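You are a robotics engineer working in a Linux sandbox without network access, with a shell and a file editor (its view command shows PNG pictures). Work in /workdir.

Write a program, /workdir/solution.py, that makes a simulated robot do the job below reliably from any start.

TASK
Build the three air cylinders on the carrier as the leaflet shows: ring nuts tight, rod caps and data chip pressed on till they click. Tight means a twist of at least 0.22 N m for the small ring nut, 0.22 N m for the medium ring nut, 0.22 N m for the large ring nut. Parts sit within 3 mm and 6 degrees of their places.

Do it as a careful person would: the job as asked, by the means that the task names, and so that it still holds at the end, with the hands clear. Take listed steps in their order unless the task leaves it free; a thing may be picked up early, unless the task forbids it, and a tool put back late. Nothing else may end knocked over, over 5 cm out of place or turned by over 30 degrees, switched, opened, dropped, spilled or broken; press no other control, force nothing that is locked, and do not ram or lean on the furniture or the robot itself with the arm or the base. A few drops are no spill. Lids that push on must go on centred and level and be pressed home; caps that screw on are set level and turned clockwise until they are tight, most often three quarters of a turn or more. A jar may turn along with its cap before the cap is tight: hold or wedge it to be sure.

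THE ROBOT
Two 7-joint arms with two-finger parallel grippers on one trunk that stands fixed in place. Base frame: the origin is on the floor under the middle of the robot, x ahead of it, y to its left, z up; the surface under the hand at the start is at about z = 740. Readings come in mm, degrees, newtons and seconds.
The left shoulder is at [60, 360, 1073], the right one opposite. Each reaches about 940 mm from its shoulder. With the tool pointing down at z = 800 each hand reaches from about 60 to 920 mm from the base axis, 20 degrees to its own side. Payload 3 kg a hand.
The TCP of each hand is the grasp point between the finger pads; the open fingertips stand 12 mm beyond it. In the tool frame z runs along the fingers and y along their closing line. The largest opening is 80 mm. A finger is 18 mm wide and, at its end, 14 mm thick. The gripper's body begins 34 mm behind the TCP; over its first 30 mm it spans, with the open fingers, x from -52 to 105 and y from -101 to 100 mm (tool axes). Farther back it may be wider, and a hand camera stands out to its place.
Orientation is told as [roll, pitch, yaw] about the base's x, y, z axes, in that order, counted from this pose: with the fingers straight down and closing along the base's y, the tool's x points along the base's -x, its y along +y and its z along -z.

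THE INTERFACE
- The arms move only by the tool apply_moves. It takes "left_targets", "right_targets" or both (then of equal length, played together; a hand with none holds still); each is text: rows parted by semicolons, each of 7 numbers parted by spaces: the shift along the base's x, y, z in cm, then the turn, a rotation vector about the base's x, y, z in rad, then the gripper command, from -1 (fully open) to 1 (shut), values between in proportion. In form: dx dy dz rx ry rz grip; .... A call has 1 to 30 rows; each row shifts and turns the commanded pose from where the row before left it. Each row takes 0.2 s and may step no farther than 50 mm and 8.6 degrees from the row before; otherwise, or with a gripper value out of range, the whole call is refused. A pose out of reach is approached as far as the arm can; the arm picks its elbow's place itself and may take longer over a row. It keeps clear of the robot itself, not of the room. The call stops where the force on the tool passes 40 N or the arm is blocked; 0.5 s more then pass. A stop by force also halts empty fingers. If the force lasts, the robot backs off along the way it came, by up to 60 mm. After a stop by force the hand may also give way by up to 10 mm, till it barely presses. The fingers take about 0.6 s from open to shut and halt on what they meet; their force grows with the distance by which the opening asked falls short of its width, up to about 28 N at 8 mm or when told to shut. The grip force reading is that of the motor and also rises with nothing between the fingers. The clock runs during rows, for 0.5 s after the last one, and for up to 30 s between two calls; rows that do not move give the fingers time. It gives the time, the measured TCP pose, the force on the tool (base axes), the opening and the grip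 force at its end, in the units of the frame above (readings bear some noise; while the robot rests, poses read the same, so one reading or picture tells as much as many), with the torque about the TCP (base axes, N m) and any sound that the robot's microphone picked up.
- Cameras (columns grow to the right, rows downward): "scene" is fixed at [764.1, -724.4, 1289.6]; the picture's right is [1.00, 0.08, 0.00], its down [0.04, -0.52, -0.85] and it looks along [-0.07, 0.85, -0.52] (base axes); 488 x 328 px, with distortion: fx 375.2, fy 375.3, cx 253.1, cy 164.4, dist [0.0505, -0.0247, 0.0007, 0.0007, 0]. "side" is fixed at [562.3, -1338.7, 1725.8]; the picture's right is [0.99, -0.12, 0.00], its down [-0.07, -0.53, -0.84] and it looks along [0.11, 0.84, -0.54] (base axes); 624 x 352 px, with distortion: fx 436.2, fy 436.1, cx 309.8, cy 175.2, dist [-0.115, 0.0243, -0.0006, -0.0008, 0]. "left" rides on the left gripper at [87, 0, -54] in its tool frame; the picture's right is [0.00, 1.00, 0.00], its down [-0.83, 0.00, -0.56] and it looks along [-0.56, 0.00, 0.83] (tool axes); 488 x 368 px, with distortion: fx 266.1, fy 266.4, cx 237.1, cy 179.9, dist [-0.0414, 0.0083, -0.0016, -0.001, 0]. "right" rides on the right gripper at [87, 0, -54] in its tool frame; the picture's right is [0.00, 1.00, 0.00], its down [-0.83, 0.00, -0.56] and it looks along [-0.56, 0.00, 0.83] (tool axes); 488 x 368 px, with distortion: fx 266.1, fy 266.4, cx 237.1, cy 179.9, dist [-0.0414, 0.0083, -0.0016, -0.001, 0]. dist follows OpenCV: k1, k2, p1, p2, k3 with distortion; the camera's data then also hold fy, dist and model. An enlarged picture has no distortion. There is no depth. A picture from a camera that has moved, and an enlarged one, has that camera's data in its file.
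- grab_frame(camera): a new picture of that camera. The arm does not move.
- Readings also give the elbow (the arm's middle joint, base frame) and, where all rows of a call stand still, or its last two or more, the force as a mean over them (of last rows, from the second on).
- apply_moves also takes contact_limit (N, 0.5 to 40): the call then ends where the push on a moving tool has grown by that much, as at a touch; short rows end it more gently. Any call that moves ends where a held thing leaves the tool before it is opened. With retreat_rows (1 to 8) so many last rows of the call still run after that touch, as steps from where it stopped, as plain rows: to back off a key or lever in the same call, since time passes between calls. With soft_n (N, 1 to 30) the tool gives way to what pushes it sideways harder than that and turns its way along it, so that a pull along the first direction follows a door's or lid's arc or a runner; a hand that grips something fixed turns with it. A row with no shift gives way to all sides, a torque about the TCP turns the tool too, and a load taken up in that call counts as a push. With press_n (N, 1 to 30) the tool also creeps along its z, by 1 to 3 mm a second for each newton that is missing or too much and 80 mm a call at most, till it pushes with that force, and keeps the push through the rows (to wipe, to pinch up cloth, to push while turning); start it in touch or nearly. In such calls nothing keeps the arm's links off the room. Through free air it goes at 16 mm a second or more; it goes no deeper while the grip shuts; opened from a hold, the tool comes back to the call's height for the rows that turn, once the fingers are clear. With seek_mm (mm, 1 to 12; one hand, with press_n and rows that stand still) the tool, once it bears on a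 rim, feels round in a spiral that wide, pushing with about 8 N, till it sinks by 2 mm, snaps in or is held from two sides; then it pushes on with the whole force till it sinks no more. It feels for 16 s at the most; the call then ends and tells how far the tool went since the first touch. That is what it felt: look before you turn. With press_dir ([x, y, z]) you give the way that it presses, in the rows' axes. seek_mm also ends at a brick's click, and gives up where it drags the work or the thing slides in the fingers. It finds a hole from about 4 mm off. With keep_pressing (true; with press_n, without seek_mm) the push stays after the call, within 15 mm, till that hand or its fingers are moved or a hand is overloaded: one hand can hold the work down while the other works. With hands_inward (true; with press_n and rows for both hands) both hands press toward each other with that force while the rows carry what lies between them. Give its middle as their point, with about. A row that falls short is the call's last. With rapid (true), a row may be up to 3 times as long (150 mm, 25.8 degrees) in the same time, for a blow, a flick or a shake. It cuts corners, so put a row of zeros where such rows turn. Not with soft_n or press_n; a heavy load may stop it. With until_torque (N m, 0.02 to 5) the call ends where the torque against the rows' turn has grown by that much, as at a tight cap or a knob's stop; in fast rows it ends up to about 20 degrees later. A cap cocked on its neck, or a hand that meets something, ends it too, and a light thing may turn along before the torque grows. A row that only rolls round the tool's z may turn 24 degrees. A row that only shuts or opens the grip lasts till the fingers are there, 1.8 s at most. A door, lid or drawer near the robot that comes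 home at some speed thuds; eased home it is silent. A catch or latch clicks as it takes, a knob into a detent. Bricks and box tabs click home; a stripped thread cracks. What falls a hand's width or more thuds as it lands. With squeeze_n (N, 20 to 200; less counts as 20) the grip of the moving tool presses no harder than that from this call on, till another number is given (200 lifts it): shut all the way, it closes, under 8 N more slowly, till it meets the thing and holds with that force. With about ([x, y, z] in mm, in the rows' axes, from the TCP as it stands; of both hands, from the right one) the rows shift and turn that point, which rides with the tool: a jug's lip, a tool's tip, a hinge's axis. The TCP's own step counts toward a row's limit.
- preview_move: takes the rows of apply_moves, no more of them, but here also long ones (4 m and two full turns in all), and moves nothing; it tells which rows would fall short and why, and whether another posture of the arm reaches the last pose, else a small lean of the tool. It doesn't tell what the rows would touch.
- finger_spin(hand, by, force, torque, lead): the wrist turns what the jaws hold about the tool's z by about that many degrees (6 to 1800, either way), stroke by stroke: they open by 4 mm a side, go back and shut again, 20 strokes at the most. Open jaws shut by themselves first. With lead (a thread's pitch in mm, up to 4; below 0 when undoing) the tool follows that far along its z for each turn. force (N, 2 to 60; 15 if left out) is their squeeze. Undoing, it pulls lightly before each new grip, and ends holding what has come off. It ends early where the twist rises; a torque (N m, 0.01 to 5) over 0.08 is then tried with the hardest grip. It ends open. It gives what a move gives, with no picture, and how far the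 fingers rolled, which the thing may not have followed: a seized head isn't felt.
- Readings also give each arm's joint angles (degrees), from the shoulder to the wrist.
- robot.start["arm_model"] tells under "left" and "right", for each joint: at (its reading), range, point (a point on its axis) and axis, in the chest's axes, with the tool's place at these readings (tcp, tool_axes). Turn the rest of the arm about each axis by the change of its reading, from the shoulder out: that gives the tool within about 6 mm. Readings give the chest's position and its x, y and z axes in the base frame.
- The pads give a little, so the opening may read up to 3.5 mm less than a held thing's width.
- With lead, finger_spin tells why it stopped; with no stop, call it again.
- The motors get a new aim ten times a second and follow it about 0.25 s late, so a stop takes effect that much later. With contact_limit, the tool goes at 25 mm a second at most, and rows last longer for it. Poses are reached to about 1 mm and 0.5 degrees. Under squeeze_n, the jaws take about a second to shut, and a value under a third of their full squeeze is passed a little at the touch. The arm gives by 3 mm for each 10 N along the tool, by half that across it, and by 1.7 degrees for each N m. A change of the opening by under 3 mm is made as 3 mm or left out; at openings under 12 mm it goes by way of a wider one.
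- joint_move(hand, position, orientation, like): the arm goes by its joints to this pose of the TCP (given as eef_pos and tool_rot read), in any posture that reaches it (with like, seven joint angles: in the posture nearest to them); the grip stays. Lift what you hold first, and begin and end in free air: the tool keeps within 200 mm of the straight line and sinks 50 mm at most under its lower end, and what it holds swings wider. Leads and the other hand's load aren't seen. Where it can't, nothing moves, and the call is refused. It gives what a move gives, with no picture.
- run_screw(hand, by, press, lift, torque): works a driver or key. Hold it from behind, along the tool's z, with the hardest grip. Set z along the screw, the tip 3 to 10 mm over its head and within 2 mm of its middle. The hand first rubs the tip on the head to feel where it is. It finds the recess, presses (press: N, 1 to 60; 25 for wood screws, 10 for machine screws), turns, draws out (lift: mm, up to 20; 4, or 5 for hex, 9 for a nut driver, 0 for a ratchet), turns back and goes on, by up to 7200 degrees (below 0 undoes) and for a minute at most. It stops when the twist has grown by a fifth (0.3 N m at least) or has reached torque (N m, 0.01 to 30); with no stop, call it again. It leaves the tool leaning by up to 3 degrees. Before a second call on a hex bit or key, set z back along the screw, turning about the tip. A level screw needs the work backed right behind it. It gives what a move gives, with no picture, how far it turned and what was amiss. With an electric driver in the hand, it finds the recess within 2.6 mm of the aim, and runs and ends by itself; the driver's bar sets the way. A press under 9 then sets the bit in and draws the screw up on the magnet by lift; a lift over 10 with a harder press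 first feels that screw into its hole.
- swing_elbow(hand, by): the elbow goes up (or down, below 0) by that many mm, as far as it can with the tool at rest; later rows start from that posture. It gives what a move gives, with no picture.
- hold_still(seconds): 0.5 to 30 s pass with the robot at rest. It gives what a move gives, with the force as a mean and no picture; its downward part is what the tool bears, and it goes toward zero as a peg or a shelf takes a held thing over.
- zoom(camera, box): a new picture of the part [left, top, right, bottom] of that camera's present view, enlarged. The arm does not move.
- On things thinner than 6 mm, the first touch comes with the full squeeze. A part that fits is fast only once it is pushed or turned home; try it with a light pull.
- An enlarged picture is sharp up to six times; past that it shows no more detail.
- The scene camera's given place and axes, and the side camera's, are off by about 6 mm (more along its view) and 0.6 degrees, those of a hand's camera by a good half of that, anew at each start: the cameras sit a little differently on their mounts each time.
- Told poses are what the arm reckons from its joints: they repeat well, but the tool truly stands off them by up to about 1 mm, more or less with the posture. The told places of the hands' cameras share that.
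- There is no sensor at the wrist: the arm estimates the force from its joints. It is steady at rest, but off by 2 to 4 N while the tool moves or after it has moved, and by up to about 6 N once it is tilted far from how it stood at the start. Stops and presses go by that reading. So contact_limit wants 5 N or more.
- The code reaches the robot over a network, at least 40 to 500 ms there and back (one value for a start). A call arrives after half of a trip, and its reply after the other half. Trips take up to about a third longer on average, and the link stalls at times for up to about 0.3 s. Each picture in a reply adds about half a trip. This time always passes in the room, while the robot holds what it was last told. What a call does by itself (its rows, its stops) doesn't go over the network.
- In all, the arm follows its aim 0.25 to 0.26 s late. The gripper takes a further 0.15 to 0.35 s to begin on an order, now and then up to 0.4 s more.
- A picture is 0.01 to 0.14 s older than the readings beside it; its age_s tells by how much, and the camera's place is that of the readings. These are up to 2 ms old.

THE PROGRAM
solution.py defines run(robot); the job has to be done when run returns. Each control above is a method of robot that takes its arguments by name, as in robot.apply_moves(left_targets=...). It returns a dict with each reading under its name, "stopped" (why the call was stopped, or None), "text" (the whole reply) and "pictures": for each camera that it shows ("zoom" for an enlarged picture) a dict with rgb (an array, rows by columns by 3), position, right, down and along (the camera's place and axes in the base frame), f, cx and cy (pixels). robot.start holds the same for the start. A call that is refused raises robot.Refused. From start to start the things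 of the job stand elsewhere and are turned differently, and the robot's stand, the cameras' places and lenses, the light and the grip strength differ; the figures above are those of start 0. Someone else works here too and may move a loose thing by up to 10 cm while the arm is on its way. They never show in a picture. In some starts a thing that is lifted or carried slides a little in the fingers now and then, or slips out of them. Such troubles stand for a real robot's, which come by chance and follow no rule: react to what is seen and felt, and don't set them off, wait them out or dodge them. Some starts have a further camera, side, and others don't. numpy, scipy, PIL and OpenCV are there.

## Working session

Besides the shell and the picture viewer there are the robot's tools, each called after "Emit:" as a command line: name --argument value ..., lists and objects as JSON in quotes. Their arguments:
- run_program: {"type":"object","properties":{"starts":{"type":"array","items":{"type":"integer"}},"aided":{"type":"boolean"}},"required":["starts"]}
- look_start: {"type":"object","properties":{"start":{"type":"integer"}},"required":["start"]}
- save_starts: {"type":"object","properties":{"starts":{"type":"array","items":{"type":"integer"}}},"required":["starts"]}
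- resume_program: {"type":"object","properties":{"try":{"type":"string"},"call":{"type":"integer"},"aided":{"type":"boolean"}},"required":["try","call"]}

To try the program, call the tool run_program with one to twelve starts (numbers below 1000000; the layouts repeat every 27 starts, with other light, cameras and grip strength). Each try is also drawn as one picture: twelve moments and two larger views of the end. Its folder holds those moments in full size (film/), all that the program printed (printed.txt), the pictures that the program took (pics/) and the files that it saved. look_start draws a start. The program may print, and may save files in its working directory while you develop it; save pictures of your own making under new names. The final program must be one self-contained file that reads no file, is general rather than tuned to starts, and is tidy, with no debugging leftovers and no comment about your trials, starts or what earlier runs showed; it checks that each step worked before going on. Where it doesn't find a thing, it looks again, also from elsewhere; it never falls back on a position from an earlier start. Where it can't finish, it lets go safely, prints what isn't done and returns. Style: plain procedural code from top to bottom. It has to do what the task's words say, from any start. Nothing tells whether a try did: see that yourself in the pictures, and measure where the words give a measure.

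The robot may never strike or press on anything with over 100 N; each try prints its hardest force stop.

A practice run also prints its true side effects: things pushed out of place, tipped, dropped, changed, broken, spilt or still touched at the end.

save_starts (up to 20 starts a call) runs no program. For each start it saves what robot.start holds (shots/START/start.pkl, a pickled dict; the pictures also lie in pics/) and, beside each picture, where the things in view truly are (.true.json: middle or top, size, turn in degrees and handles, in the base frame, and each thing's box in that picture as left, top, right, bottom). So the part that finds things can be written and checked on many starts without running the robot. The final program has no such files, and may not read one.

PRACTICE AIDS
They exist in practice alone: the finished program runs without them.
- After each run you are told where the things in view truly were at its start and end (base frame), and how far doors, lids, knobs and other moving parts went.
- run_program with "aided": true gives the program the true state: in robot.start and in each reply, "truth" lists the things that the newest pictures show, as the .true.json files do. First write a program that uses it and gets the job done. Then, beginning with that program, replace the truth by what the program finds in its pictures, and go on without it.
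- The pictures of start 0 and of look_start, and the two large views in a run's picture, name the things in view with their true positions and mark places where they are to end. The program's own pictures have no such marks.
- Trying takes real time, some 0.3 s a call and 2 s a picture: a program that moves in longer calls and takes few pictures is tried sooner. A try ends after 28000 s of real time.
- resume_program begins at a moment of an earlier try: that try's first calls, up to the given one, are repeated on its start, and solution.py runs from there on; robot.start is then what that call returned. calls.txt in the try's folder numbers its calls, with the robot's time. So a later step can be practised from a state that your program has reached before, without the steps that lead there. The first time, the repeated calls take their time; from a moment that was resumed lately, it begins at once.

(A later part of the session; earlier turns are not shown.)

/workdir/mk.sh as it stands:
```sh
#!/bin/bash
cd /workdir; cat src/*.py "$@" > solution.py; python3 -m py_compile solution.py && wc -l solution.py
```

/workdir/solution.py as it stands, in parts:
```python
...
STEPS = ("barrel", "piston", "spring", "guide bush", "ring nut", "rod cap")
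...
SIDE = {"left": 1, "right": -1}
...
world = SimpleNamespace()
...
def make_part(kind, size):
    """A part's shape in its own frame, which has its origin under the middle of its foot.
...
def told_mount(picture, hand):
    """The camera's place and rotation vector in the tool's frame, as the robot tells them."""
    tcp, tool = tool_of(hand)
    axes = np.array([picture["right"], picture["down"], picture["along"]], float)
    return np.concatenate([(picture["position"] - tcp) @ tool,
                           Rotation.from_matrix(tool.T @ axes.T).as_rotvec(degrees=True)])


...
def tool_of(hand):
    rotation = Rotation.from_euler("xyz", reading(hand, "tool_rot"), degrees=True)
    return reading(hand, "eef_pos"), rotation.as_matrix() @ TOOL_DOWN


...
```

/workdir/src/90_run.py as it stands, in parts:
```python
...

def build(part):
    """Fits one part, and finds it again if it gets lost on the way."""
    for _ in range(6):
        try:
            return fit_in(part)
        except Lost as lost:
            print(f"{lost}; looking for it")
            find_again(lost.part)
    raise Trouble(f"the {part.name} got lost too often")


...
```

Emit:
run_program --starts '[0,1,5,6,7,8,9,10,11,12,13,14]' --aided true

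```text
start 0: the program crashed; ended at 0 s after 0 calls; force stops 0; side effects: none; picture: runs/017_start0/film.png
truly, at the start (base frame, mm): small barrel middle [730.0, 349.0, 771.0], turned -114.0 degrees; small piston middle [665.0, -43.0, 788.0], turned -95.0 degrees; small spring middle [735.0, 577.0, 757.0], turned -88.0 degrees; small guide bush middle [759.0, 526.0, 751.0], turned -73.0 degrees; medium barrel middle [810.0, -78.0, 771.0], turned -101.0 degrees; medium piston middle [574.0, 393.0, 788.0], turned -87.0 degrees; medium spring middle [611.0, -137.0, 757.0], turned -117.0 degrees; medium guide bush middle [844.0, 375.0, 751.0], turned -64.0 degrees; large barrel middle [730.0, -55.0, 771.0], turned -71.0 degrees; large piston middle [615.0, 301.0, 788.0], turned -109.0 degrees; large spring middle [574.0, -81.0, 757.0], turned -110.0 degrees; large guide bush middle [828.0, 451.0, 751.0], turned -91.0 degrees; small ring nut middle [796.0, -169.0, 748.0], turned -102.0 degrees; small rod cap middle [683.0, -194.0, 748.0], turned -94.0 degrees; medium ring nut middle [659.0, 550.0, 748.0], turned -84.0 degrees; medium rod cap middle [790.0, -250.0, 748.0], turned -113.0 degrees
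truly, at the end (base frame, mm): small barrel middle [730.0, 349.0, 771.0], turned -114.0 degrees; small piston middle [665.0, -43.0, 788.0], turned -95.0 degrees; small spring middle [735.0, 577.0, 757.0], turned -88.0 degrees; small guide bush middle [759.0, 526.0, 751.0], turned -73.0 degrees; medium barrel middle [810.0, -78.0, 771.0], turned -101.0 degrees; medium piston middle [574.0, 393.0, 788.0], turned -87.0 degrees; medium spring middle [611.0, -137.0, 757.0], turned -117.0 degrees; medium guide bush middle [844.0, 375.0, 751.0], turned -64.0 degrees; large barrel middle [730.0, -55.0, 771.0], turned -71.0 degrees; large piston middle [615.0, 301.0, 788.0], turned -109.0 degrees; large spring middle [574.0, -81.0, 757.0], turned -110.0 degrees; large guide bush middle [828.0, 451.0, 751.0], turned -91.0 degrees; small ring nut middle [796.0, -169.0, 748.0], turned -102.0 degrees; small rod cap middle [683.0, -194.0, 748.0], turned -94.0 degrees; medium ring nut middle [659.0, 550.0, 748.0], turned -84.0 degrees; medium rod cap middle [790.0, -250.0, 748.0], turned -113.0 degrees
cpu 0
Traceback (most recent call last):
  File "solution.py", line 1460, in run
    try: _run(Counter(robot))
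         ~~~~^^^^^^^^^^^^^^^^
  File "solution.py", line 1364, in run
    begin(robot)
    ^^^^^
NameError: name 'begin' is not defined

start 1: the program crashed; ended at 0 s after 0 calls; force stops 0; side effects: none; picture: runs/017_start1/film.png
truly, at the start (base frame, mm): small barrel middle [797.0, 371.0, 771.0], turned -75.0 degrees; small piston middle [610.0, -71.0, 788.0], turned -100.0 degrees; small spring middle [700.0, 429.0, 757.0], turned -96.0 degrees; small guide bush middle [600.0, 457.0, 751.0], turned -118.0 degrees; medium barrel middle [771.0, -36.0, 771.0], turned -98.0 degrees; medium piston middle [554.0, 277.0, 788.0], turned -56.0 degrees; medium spring middle [654.0, -66.0, 757.0], turned -61.0 degrees; medium guide bush middle [635.0, 366.0, 751.0], turned -66.0 degrees; large barrel middle [632.0, 37.0, 771.0], turned -83.0 degrees; large piston middle [721.0, 372.0, 788.0], turned -119.0 degrees; large spring middle [601.0, -178.0, 757.0], turned -119.0 degrees; large guide bush middle [830.0, 440.0, 751.0], turned -102.0 degrees; small ring nut middle [858.0, -120.0, 748.0], turned -54.0 degrees; small rod cap middle [553.0, -143.0, 748.0], turned -67.0 degrees; medium ring nut middle [602.0, 551.0, 748.0], turned -97.0 degrees; medium rod cap middle [813.0, -203.0, 748.0], turned -59.0 degrees
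truly, at the end (base frame, mm): small barrel middle [797.0, 371.0, 771.0], turned -75.0 degrees; small piston middle [610.0, -71.0, 788.0], turned -100.0 degrees; small spring middle [700.0, 429.0, 757.0], turned -96.0 degrees; small guide bush middle [600.0, 457.0, 751.0], turned -118.0 degrees; medium barrel middle [771.0, -36.0, 771.0], turned -98.0 degrees; medium piston middle [554.0, 277.0, 788.0], turned -56.0 degrees; medium spring middle [654.0, -66.0, 757.0], turned -61.0 degrees; medium guide bush middle [635.0, 366.0, 751.0], turned -66.0 degrees; large barrel middle [632.0, 37.0, 771.0], turned -83.0 degrees; large piston middle [721.0, 372.0, 788.0], turned -119.0 degrees; large spring middle [601.0, -178.0, 757.0], turned -119.0 degrees; large guide bush middle [830.0, 440.0, 751.0], turned -102.0 degrees; small ring nut middle [858.0, -120.0, 748.0], turned -54.0 degrees; small rod cap middle [553.0, -143.0, 748.0], turned -67.0 degrees; medium ring nut middle [602.0, 551.0, 748.0], turned -97.0 degrees; medium rod cap middle [813.0, -203.0, 748.0], turned -59.0 degrees
cpu 1
Traceback (most recent call last):
  File "solution.py", line 1460, in run
    try: _run(Counter(robot))
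         ~~~~^^^^^^^^^^^^^^^^
  File "solution.py", line 1364, in run
    begin(robot)
    ^^^^^
NameError: name 'begin' is not defined

start 5: the program crashed; ended at 0 s after 0 calls; force stops 0; side effects: none; picture: runs/017_start5/film.png
truly, at the start (base frame, mm): small barrel middle [794.0, 376.0, 771.0], turned -62.0 degrees; small piston middle [572.0, -44.0, 788.0], turned -82.0 degrees; small spring middle [650.0, 547.0, 757.0], turned -107.0 degrees; small guide bush middle [610.0, 401.0, 751.0], turned -118.0 degrees; medium barrel middle [768.0, -74.0, 771.0], turned -136.0 degrees; medium piston middle [586.0, 339.0, 788.0], turned -82.0 degrees; medium spring middle [700.0, -157.0, 757.0], turned -108.0 degrees; medium guide bush middle [715.0, 469.0, 751.0], turned -108.0 degrees; large barrel middle [686.0, -84.0, 771.0], turned -64.0 degrees; large piston middle [696.0, 379.0, 788.0], turned -128.0 degrees; large spring middle [554.0, -158.0, 757.0], turned -94.0 degrees; large guide bush middle [830.0, 445.0, 751.0], turned -112.0 degrees; small ring nut middle [878.0, -47.0, 748.0], turned -58.0 degrees; small rod cap middle [630.0, -216.0, 748.0], turned -67.0 degrees; medium ring nut middle [574.0, 527.0, 748.0], turned -104.0 degrees; medium rod cap middle [747.0, -154.0, 748.0], turned -102.0 degrees
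truly, at the end (base frame, mm): small barrel middle [794.0, 376.0, 771.0], turned -62.0 degrees; small piston middle [572.0, -44.0, 788.0], turned -82.0 degrees; small spring middle [650.0, 547.0, 757.0], turned -107.0 degrees; small guide bush middle [610.0, 401.0, 751.0], turned -118.0 degrees; medium barrel middle [768.0, -74.0, 771.0], turned -136.0 degrees; medium piston middle [586.0, 339.0, 788.0], turned -82.0 degrees; medium spring middle [700.0, -157.0, 757.0], turned -108.0 degrees; medium guide bush middle [715.0, 469.0, 751.0], turned -108.0 degrees; large barrel middle [686.0, -84.0, 771.0], turned -64.0 degrees; large piston middle [696.0, 379.0, 788.0], turned -128.0 degrees; large spring middle [554.0, -158.0, 757.0], turned -94.0 degrees; large guide bush middle [830.0, 445.0, 751.0], turned -112.0 degrees; small ring nut middle [878.0, -47.0, 748.0], turned -58.0 degrees; small rod cap middle [630.0, -216.0, 748.0], turned -67.0 degrees; medium ring nut middle [574.0, 527.0, 748.0], turned -104.0 degrees; medium rod cap middle [747.0, -154.0, 748.0], turned -102.0 degrees
cpu 0
Traceback (most recent call last):
  File "solution.py", line 1460, in run
    try: _run(Counter(robot))
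         ~~~~^^^^^^^^^^^^^^^^
  File "solution.py", line 1364, in run
    begin(robot)
    ^^^^^
NameError: name 'begin' is not defined

start 6: the program crashed; ended at 0 s after 0 calls; force stops 0; side effects: none; picture: runs/017_start6/film.png
truly, at the start (base frame, mm): small barrel middle [814.0, 356.0, 771.0], turned -118.0 degrees; small piston middle [551.0, -28.0, 788.0], turned -89.0 degrees; small spring middle [688.0, 504.0, 757.0], turned -62.0 degrees; small guide bush middle [698.0, 438.0, 751.0], turned -115.0 degrees; medium barrel middle [821.0, -37.0, 771.0], turned -76.0 degrees; medium piston middle [651.0, 302.0, 788.0], turned -116.0 degrees; medium spring middle [780.0, -186.0, 757.0], turned -104.0 degrees; medium guide bush middle [654.0, 365.0, 751.0], turned -70.0 degrees; large barrel middle [726.0, -72.0, 771.0], turned -51.0 degrees; large piston middle [739.0, 366.0, 788.0], turned -79.0 degrees; large spring middle [602.0, -161.0, 757.0], turned -90.0 degrees; large guide bush middle [797.0, 473.0, 751.0], turned -70.0 degrees; small ring nut middle [861.0, -104.0, 748.0], turned -79.0 degrees; small rod cap middle [555.0, -160.0, 748.0], turned -82.0 degrees; medium ring nut middle [621.0, 481.0, 748.0], turned -51.0 degrees; medium rod cap middle [894.0, -219.0, 748.0], turned -58.0 degrees
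truly, at the end (base frame, mm): small barrel middle [814.0, 356.0, 771.0], turned -118.0 degrees; small piston middle [551.0, -28.0, 788.0], turned -89.0 degrees; small spring middle [688.0, 504.0, 757.0], turned -62.0 degrees; small guide bush middle [698.0, 438.0, 751.0], turned -115.0 degrees; medium barrel middle [821.0, -37.0, 771.0], turned -76.0 degrees; medium piston middle [651.0, 302.0, 788.0], turned -116.0 degrees; medium spring middle [780.0, -186.0, 757.0], turned -104.0 degrees; medium guide bush middle [654.0, 365.0, 751.0], turned -70.0 degrees; large barrel middle [726.0, -72.0, 771.0], turned -51.0 degrees; large piston middle [739.0, 366.0, 788.0], turned -79.0 degrees; large spring middle [602.0, -161.0, 757.0], turned -90.0 degrees; large guide bush middle [797.0, 473.0, 751.0], turned -70.0 degrees; small ring nut middle [861.0, -104.0, 748.0], turned -79.0 degrees; small rod cap middle [555.0, -160.0, 748.0], turned -82.0 degrees; medium ring nut middle [621.0, 481.0, 748.0], turned -51.0 degrees; medium rod cap middle [894.0, -219.0, 748.0], turned -58.0 degrees
cpu 1
Traceback (most recent call last):
  File "solution.py", line 1460, in run
    try: _run(Counter(robot))
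         ~~~~^^^^^^^^^^^^^^^^
  File "solution.py", line 1364, in run
    begin(robot)
    ^^^^^
NameError: name 'begin' is not defined

start 7: the program crashed; ended at 0 s after 0 calls; force stops 0; side effects: none; picture: runs/017_start7/film.png
truly, at the start (base frame, mm): small barrel middle [803.0, 373.0, 771.0], turned -98.0 degrees; small piston middle [642.0, 23.0, 788.0], turned -58.0 degrees; small spring middle [642.0, 428.0, 757.0], turned -70.0 degrees; small guide bush middle [623.0, 374.0, 751.0], turned -84.0 degrees; medium barrel middle [838.0, -85.0, 771.0], turned -92.0 degrees; medium piston middle [554.0, 237.0, 788.0], turned -68.0 degrees; medium spring middle [753.0, -30.0, 757.0], turned -122.0 degrees; medium guide bush middle [738.0, 454.0, 751.0], turned -78.0 degrees; large barrel middle [685.0, -50.0, 771.0], turned -78.0 degrees; large piston middle [734.0, 364.0, 788.0], turned -122.0 degrees; large spring middle [620.0, -186.0, 757.0], turned -66.0 degrees; large guide bush middle [812.0, 458.0, 751.0], turned -116.0 degrees; small ring nut middle [772.0, -137.0, 748.0], turned -109.0 degrees; small rod cap middle [574.0, -156.0, 748.0], turned -104.0 degrees; medium ring nut middle [621.0, 563.0, 748.0], turned -52.0 degrees; medium rod cap middle [802.0, -218.0, 748.0], turned -103.0 degrees
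truly, at the end (base frame, mm): small barrel middle [803.0, 373.0, 771.0], turned -98.0 degrees; small piston middle [642.0, 23.0, 788.0], turned -58.0 degrees; small spring middle [642.0, 428.0, 757.0], turned -70.0 degrees; small guide bush middle [623.0, 374.0, 751.0], turned -84.0 degrees; medium barrel middle [838.0, -85.0, 771.0], turned -92.0 degrees; medium piston middle [554.0, 237.0, 788.0], turned -68.0 degrees; medium spring middle [753.0, -30.0, 757.0], turned -122.0 degrees; medium guide bush middle [738.0, 454.0, 751.0], turned -78.0 degrees; large barrel middle [685.0, -50.0, 771.0], turned -78.0 degrees; large piston middle [734.0, 364.0, 788.0], turned -122.0 degrees; large spring middle [620.0, -186.0, 757.0], turned -66.0 degrees; large guide bush middle [812.0, 458.0, 751.0], turned -116.0 degrees; small ring nut middle [772.0, -137.0, 748.0], turned -109.0 degrees; small rod cap middle [574.0, -156.0, 748.0], turned -104.0 degrees; medium ring nut middle [621.0, 563.0, 748.0], turned -52.0 degrees; medium rod cap middle [802.0, -218.0, 748.0], turned -103.0 degrees
cpu 0
Traceback (most recent call last):
  File "solution.py", line 1460, in run
    try: _run(Counter(robot))
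         ~~~~^^^^^^^^^^^^^^^^
  File "solution.py", line 1364, in run
    begin(robot)
    ^^^^^
NameError: name 'begin' is not defined

start 8: the program crashed; ended at 0 s after 0 calls; force stops 0; side effects: none; picture: runs/017_start8/film.png
truly, at the start (base frame, mm): small barrel middle [783.0, 367.0, 771.0], turned -83.0 degrees; small piston middle [627.0, 59.0, 788.0], turned -53.0 degrees; small spring middle [681.0, 564.0, 757.0], turned -80.0 degrees; small guide bush middle [700.0, 486.0, 751.0], turned -96.0 degrees; medium barrel middle [826.0, -82.0, 771.0], turned -83.0 degrees; medium piston middle [647.0, 356.0, 788.0], turned -76.0 degrees; medium spring middle [755.0, -73.0, 757.0], turned -73.0 degrees; medium guide bush middle [719.0, 425.0, 751.0], turned -83.0 degrees; large barrel middle [682.0, -49.0, 771.0], turned -56.0 degrees; large piston middle [724.0, 353.0, 788.0], turned -100.0 degrees; large spring middle [612.0, -153.0, 757.0], turned -99.0 degrees; large guide bush middle [813.0, 434.0, 751.0], turned -92.0 degrees; small ring nut middle [789.0, -162.0, 748.0], turned -54.0 degrees; small rod cap middle [557.0, -261.0, 748.0], turned -74.0 degrees; medium ring nut middle [593.0, 562.0, 748.0], turned -51.0 degrees; medium rod cap middle [876.0, -239.0, 748.0], turned -122.0 degrees
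truly, at the end (base frame, mm): small barrel middle [783.0, 367.0, 771.0], turned -83.0 degrees; small piston middle [627.0, 59.0, 788.0], turned -53.0 degrees; small spring middle [681.0, 564.0, 757.0], turned -80.0 degrees; small guide bush middle [700.0, 486.0, 751.0], turned -96.0 degrees; medium barrel middle [826.0, -82.0, 771.0], turned -83.0 degrees; medium piston middle [647.0, 356.0, 788.0], turned -76.0 degrees; medium spring middle [755.0, -73.0, 757.0], turned -73.0 degrees; medium guide bush middle [719.0, 425.0, 751.0], turned -83.0 degrees; large barrel middle [682.0, -49.0, 771.0], turned -56.0 degrees; large piston middle [724.0, 353.0, 788.0], turned -100.0 degrees; large spring middle [612.0, -153.0, 757.0], turned -99.0 degrees; large guide bush middle [813.0, 434.0, 751.0], turned -92.0 degrees; small ring nut middle [789.0, -162.0, 748.0], turned -54.0 degrees; small rod cap middle [557.0, -261.0, 748.0], turned -74.0 degrees; medium ring nut middle [593.0, 562.0, 748.0], turned -51.0 degrees; medium rod cap middle [876.0, -239.0, 748.0], turned -122.0 degrees
cpu 1
Traceback (most recent call last):
  File "solution.py", line 1460, in run
    try: _run(Counter(robot))
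         ~~~~^^^^^^^^^^^^^^^^
  File "solution.py", line 1364, in run
    begin(robot)
    ^^^^^
NameError: name 'begin' is not defined

start 9: the program crashed; ended at 0 s after 0 calls; force stops 0; side effects: none; picture: runs/017_start9/film.png
truly, at the start (base frame, mm): small barrel middle [855.0, 377.0, 771.0], turned -107.0 degrees; small piston middle [629.0, 12.0, 788.0], turned -59.0 degrees; small spring middle [631.0, 464.0, 757.0], turned -57.0 degrees; small guide bush middle [701.0, 484.0, 751.0], turned -57.0 degrees; medium barrel middle [780.0, -70.0, 771.0], turned -92.0 degrees; medium piston middle [620.0, 374.0, 788.0], turned -116.0 degrees; medium spring middle [616.0, -41.0, 757.0], turned -115.0 degrees; medium guide bush middle [777.0, 467.0, 751.0], turned -105.0 degrees; large barrel middle [684.0, -52.0, 771.0], turned -102.0 degrees; large piston middle [582.0, 303.0, 788.0], turned -59.0 degrees; large spring middle [643.0, -159.0, 757.0], turned -115.0 degrees; large guide bush middle [734.0, 378.0, 751.0], turned -85.0 degrees; small ring nut middle [886.0, -146.0, 748.0], turned -65.0 degrees; small rod cap middle [701.0, -132.0, 748.0], turned -124.0 degrees; medium ring nut middle [627.0, 570.0, 748.0], turned -75.0 degrees; medium rod cap middle [695.0, -173.0, 748.0], turned -66.0 degrees
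truly, at the end (base frame, mm): small barrel middle [855.0, 377.0, 771.0], turned -107.0 degrees; small piston middle [629.0, 12.0, 788.0], turned -59.0 degrees; small spring middle [631.0, 464.0, 757.0], turned -57.0 degrees; small guide bush middle [701.0, 484.0, 751.0], turned -57.0 degrees; medium barrel middle [780.0, -70.0, 771.0], turned -92.0 degrees; medium piston middle [620.0, 374.0, 788.0], turned -116.0 degrees; medium spring middle [616.0, -41.0, 757.0], turned -115.0 degrees; medium guide bush middle [777.0, 467.0, 751.0], turned -105.0 degrees; large barrel middle [684.0, -52.0, 771.0], turned -102.0 degrees; large piston middle [582.0, 303.0, 788.0], turned -59.0 degrees; large spring middle [643.0, -159.0, 757.0], turned -115.0 degrees; large guide bush middle [734.0, 378.0, 751.0], turned -85.0 degrees; small ring nut middle [886.0, -146.0, 748.0], turned -65.0 degrees; small rod cap middle [701.0, -132.0, 748.0], turned -124.0 degrees; medium ring nut middle [627.0, 570.0, 748.0], turned -75.0 degrees; medium rod cap middle [695.0, -173.0, 748.0], turned -66.0 degrees
cpu 0
Traceback (most recent call last):
  File "solution.py", line 1460, in run
    try: _run(Counter(robot))
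         ~~~~^^^^^^^^^^^^^^^^
  File "solution.py", line 1364, in run
    begin(robot)
    ^^^^^
NameError: name 'begin' is not defined

start 10: the program crashed; ended at 0 s after 0 calls; force stops 0; side effects: none; picture: runs/017_start10/film.png
truly, at the start (base frame, mm): small barrel middle [784.0, 334.0, 771.0], turned -105.0 degrees; small piston middle [645.0, 49.0, 788.0], turned -69.0 degrees; small spring middle [799.0, 580.0, 757.0], turned -66.0 degrees; small guide bush middle [561.0, 391.0, 751.0], turned -87.0 degrees; medium barrel middle [804.0, -62.0, 771.0], turned -110.0 degrees; medium piston middle [561.0, 305.0, 788.0], turned -103.0 degrees; medium spring middle [809.0, -189.0, 757.0], turned -84.0 degrees; medium guide bush middle [724.0, 450.0, 751.0], turned -105.0 degrees; large barrel middle [730.0, -95.0, 771.0], turned -82.0 degrees; large piston middle [725.0, 337.0, 788.0], turned -85.0 degrees; large spring middle [546.0, -136.0, 757.0], turned -86.0 degrees; large guide bush middle [808.0, 436.0, 751.0], turned -81.0 degrees; small ring nut middle [905.0, -140.0, 748.0], turned -103.0 degrees; small rod cap middle [641.0, -159.0, 748.0], turned -54.0 degrees; medium ring nut middle [603.0, 540.0, 748.0], turned -109.0 degrees; medium rod cap middle [839.0, -275.0, 748.0], turned -75.0 degrees
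truly, at the end (base frame, mm): small barrel middle [784.0, 334.0, 771.0], turned -105.0 degrees; small piston middle [645.0, 49.0, 788.0], turned -69.0 degrees; small spring middle [799.0, 580.0, 757.0], turned -66.0 degrees; small guide bush middle [561.0, 391.0, 751.0], turned -87.0 degrees; medium barrel middle [804.0, -62.0, 771.0], turned -110.0 degrees; medium piston middle [561.0, 305.0, 788.0], turned -103.0 degrees; medium spring middle [809.0, -189.0, 757.0], turned -84.0 degrees; medium guide bush middle [724.0, 450.0, 751.0], turned -105.0 degrees; large barrel middle [730.0, -95.0, 771.0], turned -82.0 degrees; large piston middle [725.0, 337.0, 788.0], turned -85.0 degrees; large spring middle [546.0, -136.0, 757.0], turned -86.0 degrees; large guide bush middle [808.0, 436.0, 751.0], turned -81.0 degrees; small ring nut middle [905.0, -140.0, 748.0], turned -103.0 degrees; small rod cap middle [641.0, -159.0, 748.0], turned -54.0 degrees; medium ring nut middle [603.0, 540.0, 748.0], turned -109.0 degrees; medium rod cap middle [839.0, -275.0, 748.0], turned -75.0 degrees
cpu 0
Traceback (most recent call last):
  File "solution.py", line 1460, in run
    try: _run(Counter(robot))
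         ~~~~^^^^^^^^^^^^^^^^
  File "solution.py", line 1364, in run
    begin(robot)
    ^^^^^
NameError: name 'begin' is not defined

start 11: the program crashed; ended at 0 s after 0 calls; force stops 0; side effects: none; picture: runs/017_start11/film.png
truly, at the start (base frame, mm): small barrel middle [772.0, 342.0, 771.0], turned -108.0 degrees; small piston middle [714.0, -63.0, 788.0], turned -90.0 degrees; small spring middle [620.0, 485.0, 757.0], turned -70.0 degrees; small guide bush middle [634.0, 377.0, 751.0], turned -75.0 degrees; medium barrel middle [898.0, 63.0, 771.0], turned -75.0 degrees; medium piston middle [652.0, 316.0, 788.0], turned -94.0 degrees; medium spring middle [582.0, -24.0, 757.0], turned -94.0 degrees; medium guide bush middle [698.0, 459.0, 751.0], turned -58.0 degrees; large barrel middle [627.0, 34.0, 771.0], turned -109.0 degrees; large piston middle [706.0, 387.0, 788.0], turned -77.0 degrees; large spring middle [632.0, -70.0, 757.0], turned -104.0 degrees; large guide bush middle [881.0, 408.0, 751.0], turned -121.0 degrees; small ring nut middle [827.0, -159.0, 748.0], turned -112.0 degrees; small rod cap middle [646.0, -172.0, 748.0], turned -116.0 degrees; medium ring nut middle [740.0, 595.0, 748.0], turned -105.0 degrees; medium rod cap middle [885.0, -260.0, 748.0], turned -113.0 degrees
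truly, at the end (base frame, mm): small barrel middle [772.0, 342.0, 771.0], turned -108.0 degrees; small piston middle [714.0, -63.0, 788.0], turned -90.0 degrees; small spring middle [620.0, 485.0, 757.0], turned -70.0 degrees; small guide bush middle [634.0, 377.0, 751.0], turned -75.0 degrees; medium barrel middle [898.0, 63.0, 771.0], turned -75.0 degrees; medium piston middle [652.0, 316.0, 788.0], turned -94.0 degrees; medium spring middle [582.0, -24.0, 757.0], turned -94.0 degrees; medium guide bush middle [698.0, 459.0, 751.0], turned -58.0 degrees; large barrel middle [627.0, 34.0, 771.0], turned -109.0 degrees; large piston middle [706.0, 387.0, 788.0], turned -77.0 degrees; large spring middle [632.0, -70.0, 757.0], turned -104.0 degrees; large guide bush middle [881.0, 408.0, 751.0], turned -121.0 degrees; small ring nut middle [827.0, -159.0, 748.0], turned -112.0 degrees; small rod cap middle [646.0, -172.0, 748.0], turned -116.0 degrees; medium ring nut middle [740.0, 595.0, 748.0], turned -105.0 degrees; medium rod cap middle [885.0, -260.0, 748.0], turned -113.0 degrees
cpu 0
Traceback (most recent call last):
  File "solution.py", line 1460, in run
    try: _run(Counter(robot))
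         ~~~~^^^^^^^^^^^^^^^^
  File "solution.py", line 1364, in run
    begin(robot)
    ^^^^^
NameError: name 'begin' is not defined

start 12: the program crashed; ended at 0 s after 0 calls; force stops 0; side effects: none; picture: runs/017_start12/film.png
truly, at the start (base frame, mm): small barrel middle [822.0, 388.0, 771.0], turned -62.0 degrees; small piston middle [642.0, 32.0, 788.0], turned -99.0 degrees; small spring middle [666.0, 518.0, 757.0], turned -57.0 degrees; small guide bush middle [655.0, 430.0, 751.0], turned -125.0 degrees; medium barrel middle [838.0, -38.0, 771.0], turned -77.0 degrees; medium piston middle [591.0, 275.0, 788.0], turned -118.0 degrees; medium spring middle [637.0, -94.0, 757.0], turned -72.0 degrees; medium guide bush middle [750.0, 463.0, 751.0], turned -83.0 degrees; large barrel middle [702.0, -77.0, 771.0], turned -104.0 degrees; large piston middle [662.0, 306.0, 788.0], turned -56.0 degrees; large spring middle [616.0, -181.0, 757.0], turned -69.0 degrees; large guide bush middle [847.0, 465.0, 751.0], turned -127.0 degrees; small ring nut middle [773.0, -109.0, 748.0], turned -75.0 degrees; small rod cap middle [726.0, -173.0, 748.0], turned -70.0 degrees; medium ring nut middle [606.0, 521.0, 748.0], turned -103.0 degrees; medium rod cap middle [846.0, -271.0, 748.0], turned -54.0 degrees
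truly, at the end (base frame, mm): small barrel middle [822.0, 388.0, 771.0], turned -62.0 degrees; small piston middle [642.0, 32.0, 788.0], turned -99.0 degrees; small spring middle [666.0, 518.0, 757.0], turned -57.0 degrees; small guide bush middle [655.0, 430.0, 751.0], turned -125.0 degrees; medium barrel middle [838.0, -38.0, 771.0], turned -77.0 degrees; medium piston middle [591.0, 275.0, 788.0], turned -118.0 degrees; medium spring middle [637.0, -94.0, 757.0], turned -72.0 degrees; medium guide bush middle [750.0, 463.0, 751.0], turned -83.0 degrees; large barrel middle [702.0, -77.0, 771.0], turned -104.0 degrees; large piston middle [662.0, 306.0, 788.0], turned -56.0 degrees; large spring middle [616.0, -181.0, 757.0], turned -69.0 degrees; large guide bush middle [847.0, 465.0, 751.0], turned -127.0 degrees; small ring nut middle [773.0, -109.0, 748.0], turned -75.0 degrees; small rod cap middle [726.0, -173.0, 748.0], turned -70.0 degrees; medium ring nut middle [606.0, 521.0, 748.0], turned -103.0 degrees; medium rod cap middle [846.0, -271.0, 748.0], turned -54.0 degrees
cpu 0
Traceback (most recent call last):
  File "solution.py", line 1460, in run
    try: _run(Counter(robot))
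         ~~~~^^^^^^^^^^^^^^^^
  File "solution.py", line 1364, in run
    begin(robot)
    ^^^^^
NameError: name 'begin' is not defined

start 13: the program crashed; ended at 0 s after 0 calls; force stops 0; side effects: none; picture: runs/017_start13/film.png
truly, at the start (base frame, mm): small barrel middle [875.0, 377.0, 771.0], turned -76.0 degrees; small piston middle [739.0, -37.0, 788.0], turned -82.0 degrees; small spring middle [742.0, 560.0, 757.0], turned -54.0 degrees; small guide bush middle [647.0, 373.0, 751.0], turned -109.0 degrees; medium barrel middle [761.0, -91.0, 771.0], turned -90.0 degrees; medium piston middle [570.0, 313.0, 788.0], turned -112.0 degrees; medium spring middle [790.0, -163.0, 757.0], turned -97.0 degrees; medium guide bush middle [697.0, 481.0, 751.0], turned -64.0 degrees; large barrel middle [630.0, 6.0, 771.0], turned -63.0 degrees; large piston middle [752.0, 341.0, 788.0], turned -95.0 degrees; large spring middle [625.0, -78.0, 757.0], turned -94.0 degrees; large guide bush middle [831.0, 452.0, 751.0], turned -54.0 degrees; small ring nut middle [863.0, -49.0, 748.0], turned -91.0 degrees; small rod cap middle [557.0, -192.0, 748.0], turned -59.0 degrees; medium ring nut middle [631.0, 590.0, 748.0], turned -81.0 degrees; medium rod cap middle [844.0, -273.0, 748.0], turned -102.0 degrees
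truly, at the end (base frame, mm): small barrel middle [875.0, 377.0, 771.0], turned -76.0 degrees; small piston middle [739.0, -37.0, 788.0], turned -82.0 degrees; small spring middle [742.0, 560.0, 757.0], turned -54.0 degrees; small guide bush middle [647.0, 373.0, 751.0], turned -109.0 degrees; medium barrel middle [761.0, -91.0, 771.0], turned -90.0 degrees; medium piston middle [570.0, 313.0, 788.0], turned -112.0 degrees; medium spring middle [790.0, -163.0, 757.0], turned -97.0 degrees; medium guide bush middle [697.0, 481.0, 751.0], turned -64.0 degrees; large barrel middle [630.0, 6.0, 771.0], turned -63.0 degrees; large piston middle [752.0, 341.0, 788.0], turned -95.0 degrees; large spring middle [625.0, -78.0, 757.0], turned -94.0 degrees; large guide bush middle [831.0, 452.0, 751.0], turned -54.0 degrees; small ring nut middle [863.0, -49.0, 748.0], turned -91.0 degrees; small rod cap middle [557.0, -192.0, 748.0], turned -59.0 degrees; medium ring nut middle [631.0, 590.0, 748.0], turned -81.0 degrees; medium rod cap middle [844.0, -273.0, 748.0], turned -102.0 degrees
cpu 0
Traceback (most recent call last):
  File "solution.py", line 1460, in run
    try: _run(Counter(robot))
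         ~~~~^^^^^^^^^^^^^^^^
  File "solution.py", line 1364, in run
    begin(robot)
    ^^^^^
NameError: name 'begin' is not defined

start 14: the program crashed; ended at 0 s after 0 calls; force stops 0; side effects: none; picture: runs/017_start14/film.png
truly, at the start (base frame, mm): small barrel middle [800.0, 381.0, 771.0], turned -88.0 degrees; small piston middle [616.0, -90.0, 788.0], turned -65.0 degrees; small spring middle [847.0, 469.0, 757.0], turned -79.0 degrees; small guide bush middle [615.0, 449.0, 751.0], turned -83.0 degrees; medium barrel middle [696.0, -55.0, 771.0], turned -111.0 degrees; medium piston middle [666.0, 324.0, 788.0], turned -60.0 degrees; medium spring middle [764.0, -80.0, 757.0], turned -61.0 degrees; medium guide bush middle [764.0, 467.0, 751.0], turned -81.0 degrees; large barrel middle [616.0, 22.0, 771.0], turned -96.0 degrees; large piston middle [740.0, 362.0, 788.0], turned -67.0 degrees; large spring middle [589.0, -157.0, 757.0], turned -121.0 degrees; large guide bush middle [895.0, 354.0, 751.0], turned -120.0 degrees; small ring nut middle [813.0, -168.0, 748.0], turned -99.0 degrees; small rod cap middle [649.0, -134.0, 748.0], turned -59.0 degrees; medium ring nut middle [647.0, 591.0, 748.0], turned -64.0 degrees; medium rod cap middle [738.0, -137.0, 748.0], turned -108.0 degrees
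truly, at the end (base frame, mm): small barrel middle [800.0, 381.0, 771.0], turned -88.0 degrees; small piston middle [616.0, -90.0, 788.0], turned -65.0 degrees; small spring middle [847.0, 469.0, 757.0], turned -79.0 degrees; small guide bush middle [615.0, 449.0, 751.0], turned -83.0 degrees; medium barrel middle [696.0, -55.0, 771.0], turned -111.0 degrees; medium piston middle [666.0, 324.0, 788.0], turned -60.0 degrees; medium spring middle [764.0, -80.0, 757.0], turned -61.0 degrees; medium guide bush middle [764.0, 467.0, 751.0], turned -81.0 degrees; large barrel middle [616.0, 22.0, 771.0], turned -96.0 degrees; large piston middle [740.0, 362.0, 788.0], turned -67.0 degrees; large spring middle [589.0, -157.0, 757.0], turned -121.0 degrees; large guide bush middle [895.0, 354.0, 751.0], turned -120.0 degrees; small ring nut middle [813.0, -168.0, 748.0], turned -99.0 degrees; small rod cap middle [649.0, -134.0, 748.0], turned -59.0 degrees; medium ring nut middle [647.0, 591.0, 748.0], turned -64.0 degrees; medium rod cap middle [738.0, -137.0, 748.0], turned -108.0 degrees
cpu 0
Traceback (most recent call last):
  File "solution.py", line 1460, in run
    try: _run(Counter(robot))
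         ~~~~^^^^^^^^^^^^^^^^
  File "solution.py", line 1364, in run
    begin(robot)
    ^^^^^
NameError: name 'begin' is not defined
```

```bash
cd /workdir; python3 - <<'E'
s=open('src/90_run.py').read()
s=s.replace('def build(part):','''def begin(robot):
    world.robot, world.reply = robot, robot.start
    world.lens = {hand: robot.start["pictures"][hand] for hand in SIDE}
    world.mount = {hand: told_mount(world.lens[hand], hand) for hand in SIDE}
    world.opening = {hand: 80.0 for hand in SIDE}
    world.aim = {hand: tool_of(hand) for hand in SIDE}
    world.held = {hand: None for hand in SIDE}
    world.heard = []
    world.table, world.carrier, world.leaflet = 740.0, None, None
    world.parts = [make_part("data chip", 0)] + [make_part(kind, size) for kind in STEPS for size in range(3)]


def build(part):''',1)
open('src/90_run.py','w').write(s)
E
cat > lint.py <<'E'
import symtable,builtins,re,ast
src=open('/workdir/solution.py').read()
top=symtable.symtable(src,'s','exec')
defined={s.get_name() for s in top.get_symbols() if s.is_assigned() or s.is_imported() or s.is_namespace()}
used=set()
def walk(t):
    for s in t.get_symbols():
        if s.is_referenced() and (s.is_global() or t is top):
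            used.add(s.get_name())
            if s.get_name() not in defined and not hasattr(builtins,s.get_name()): print('UNDEFINED',s.get_name(),'in',t.get_name())
    for c in t.get_children(): walk(c)
walk(top)
if 'development only' not in src:
    print('unused:',sorted(defined-used-{'run'}))
    print('long lines:',[i+1 for i,l in enumerate(src.splitlines()) if len(l)>120])
sets=set(re.findall(r'world\.(\w+)',' '.join(ast.unparse(t) for n in ast.walk(ast.parse(src)) if isinstance(n,ast.Assign) for t in n.targets)))
print('world attrs never set:',set(re.findall(r'world\.(\w+)',src))-sets)
E
echo 'python3 lint.py' >> mk.sh; ./mk.sh; ./mk.sh dev.py xd.py; rm -rf runs/017_*/pics
```

```text
1389 solution.py
unused: []
long lines: [813, 970]
world attrs never set: set()
1477 solution.py
world attrs never set: set()
```

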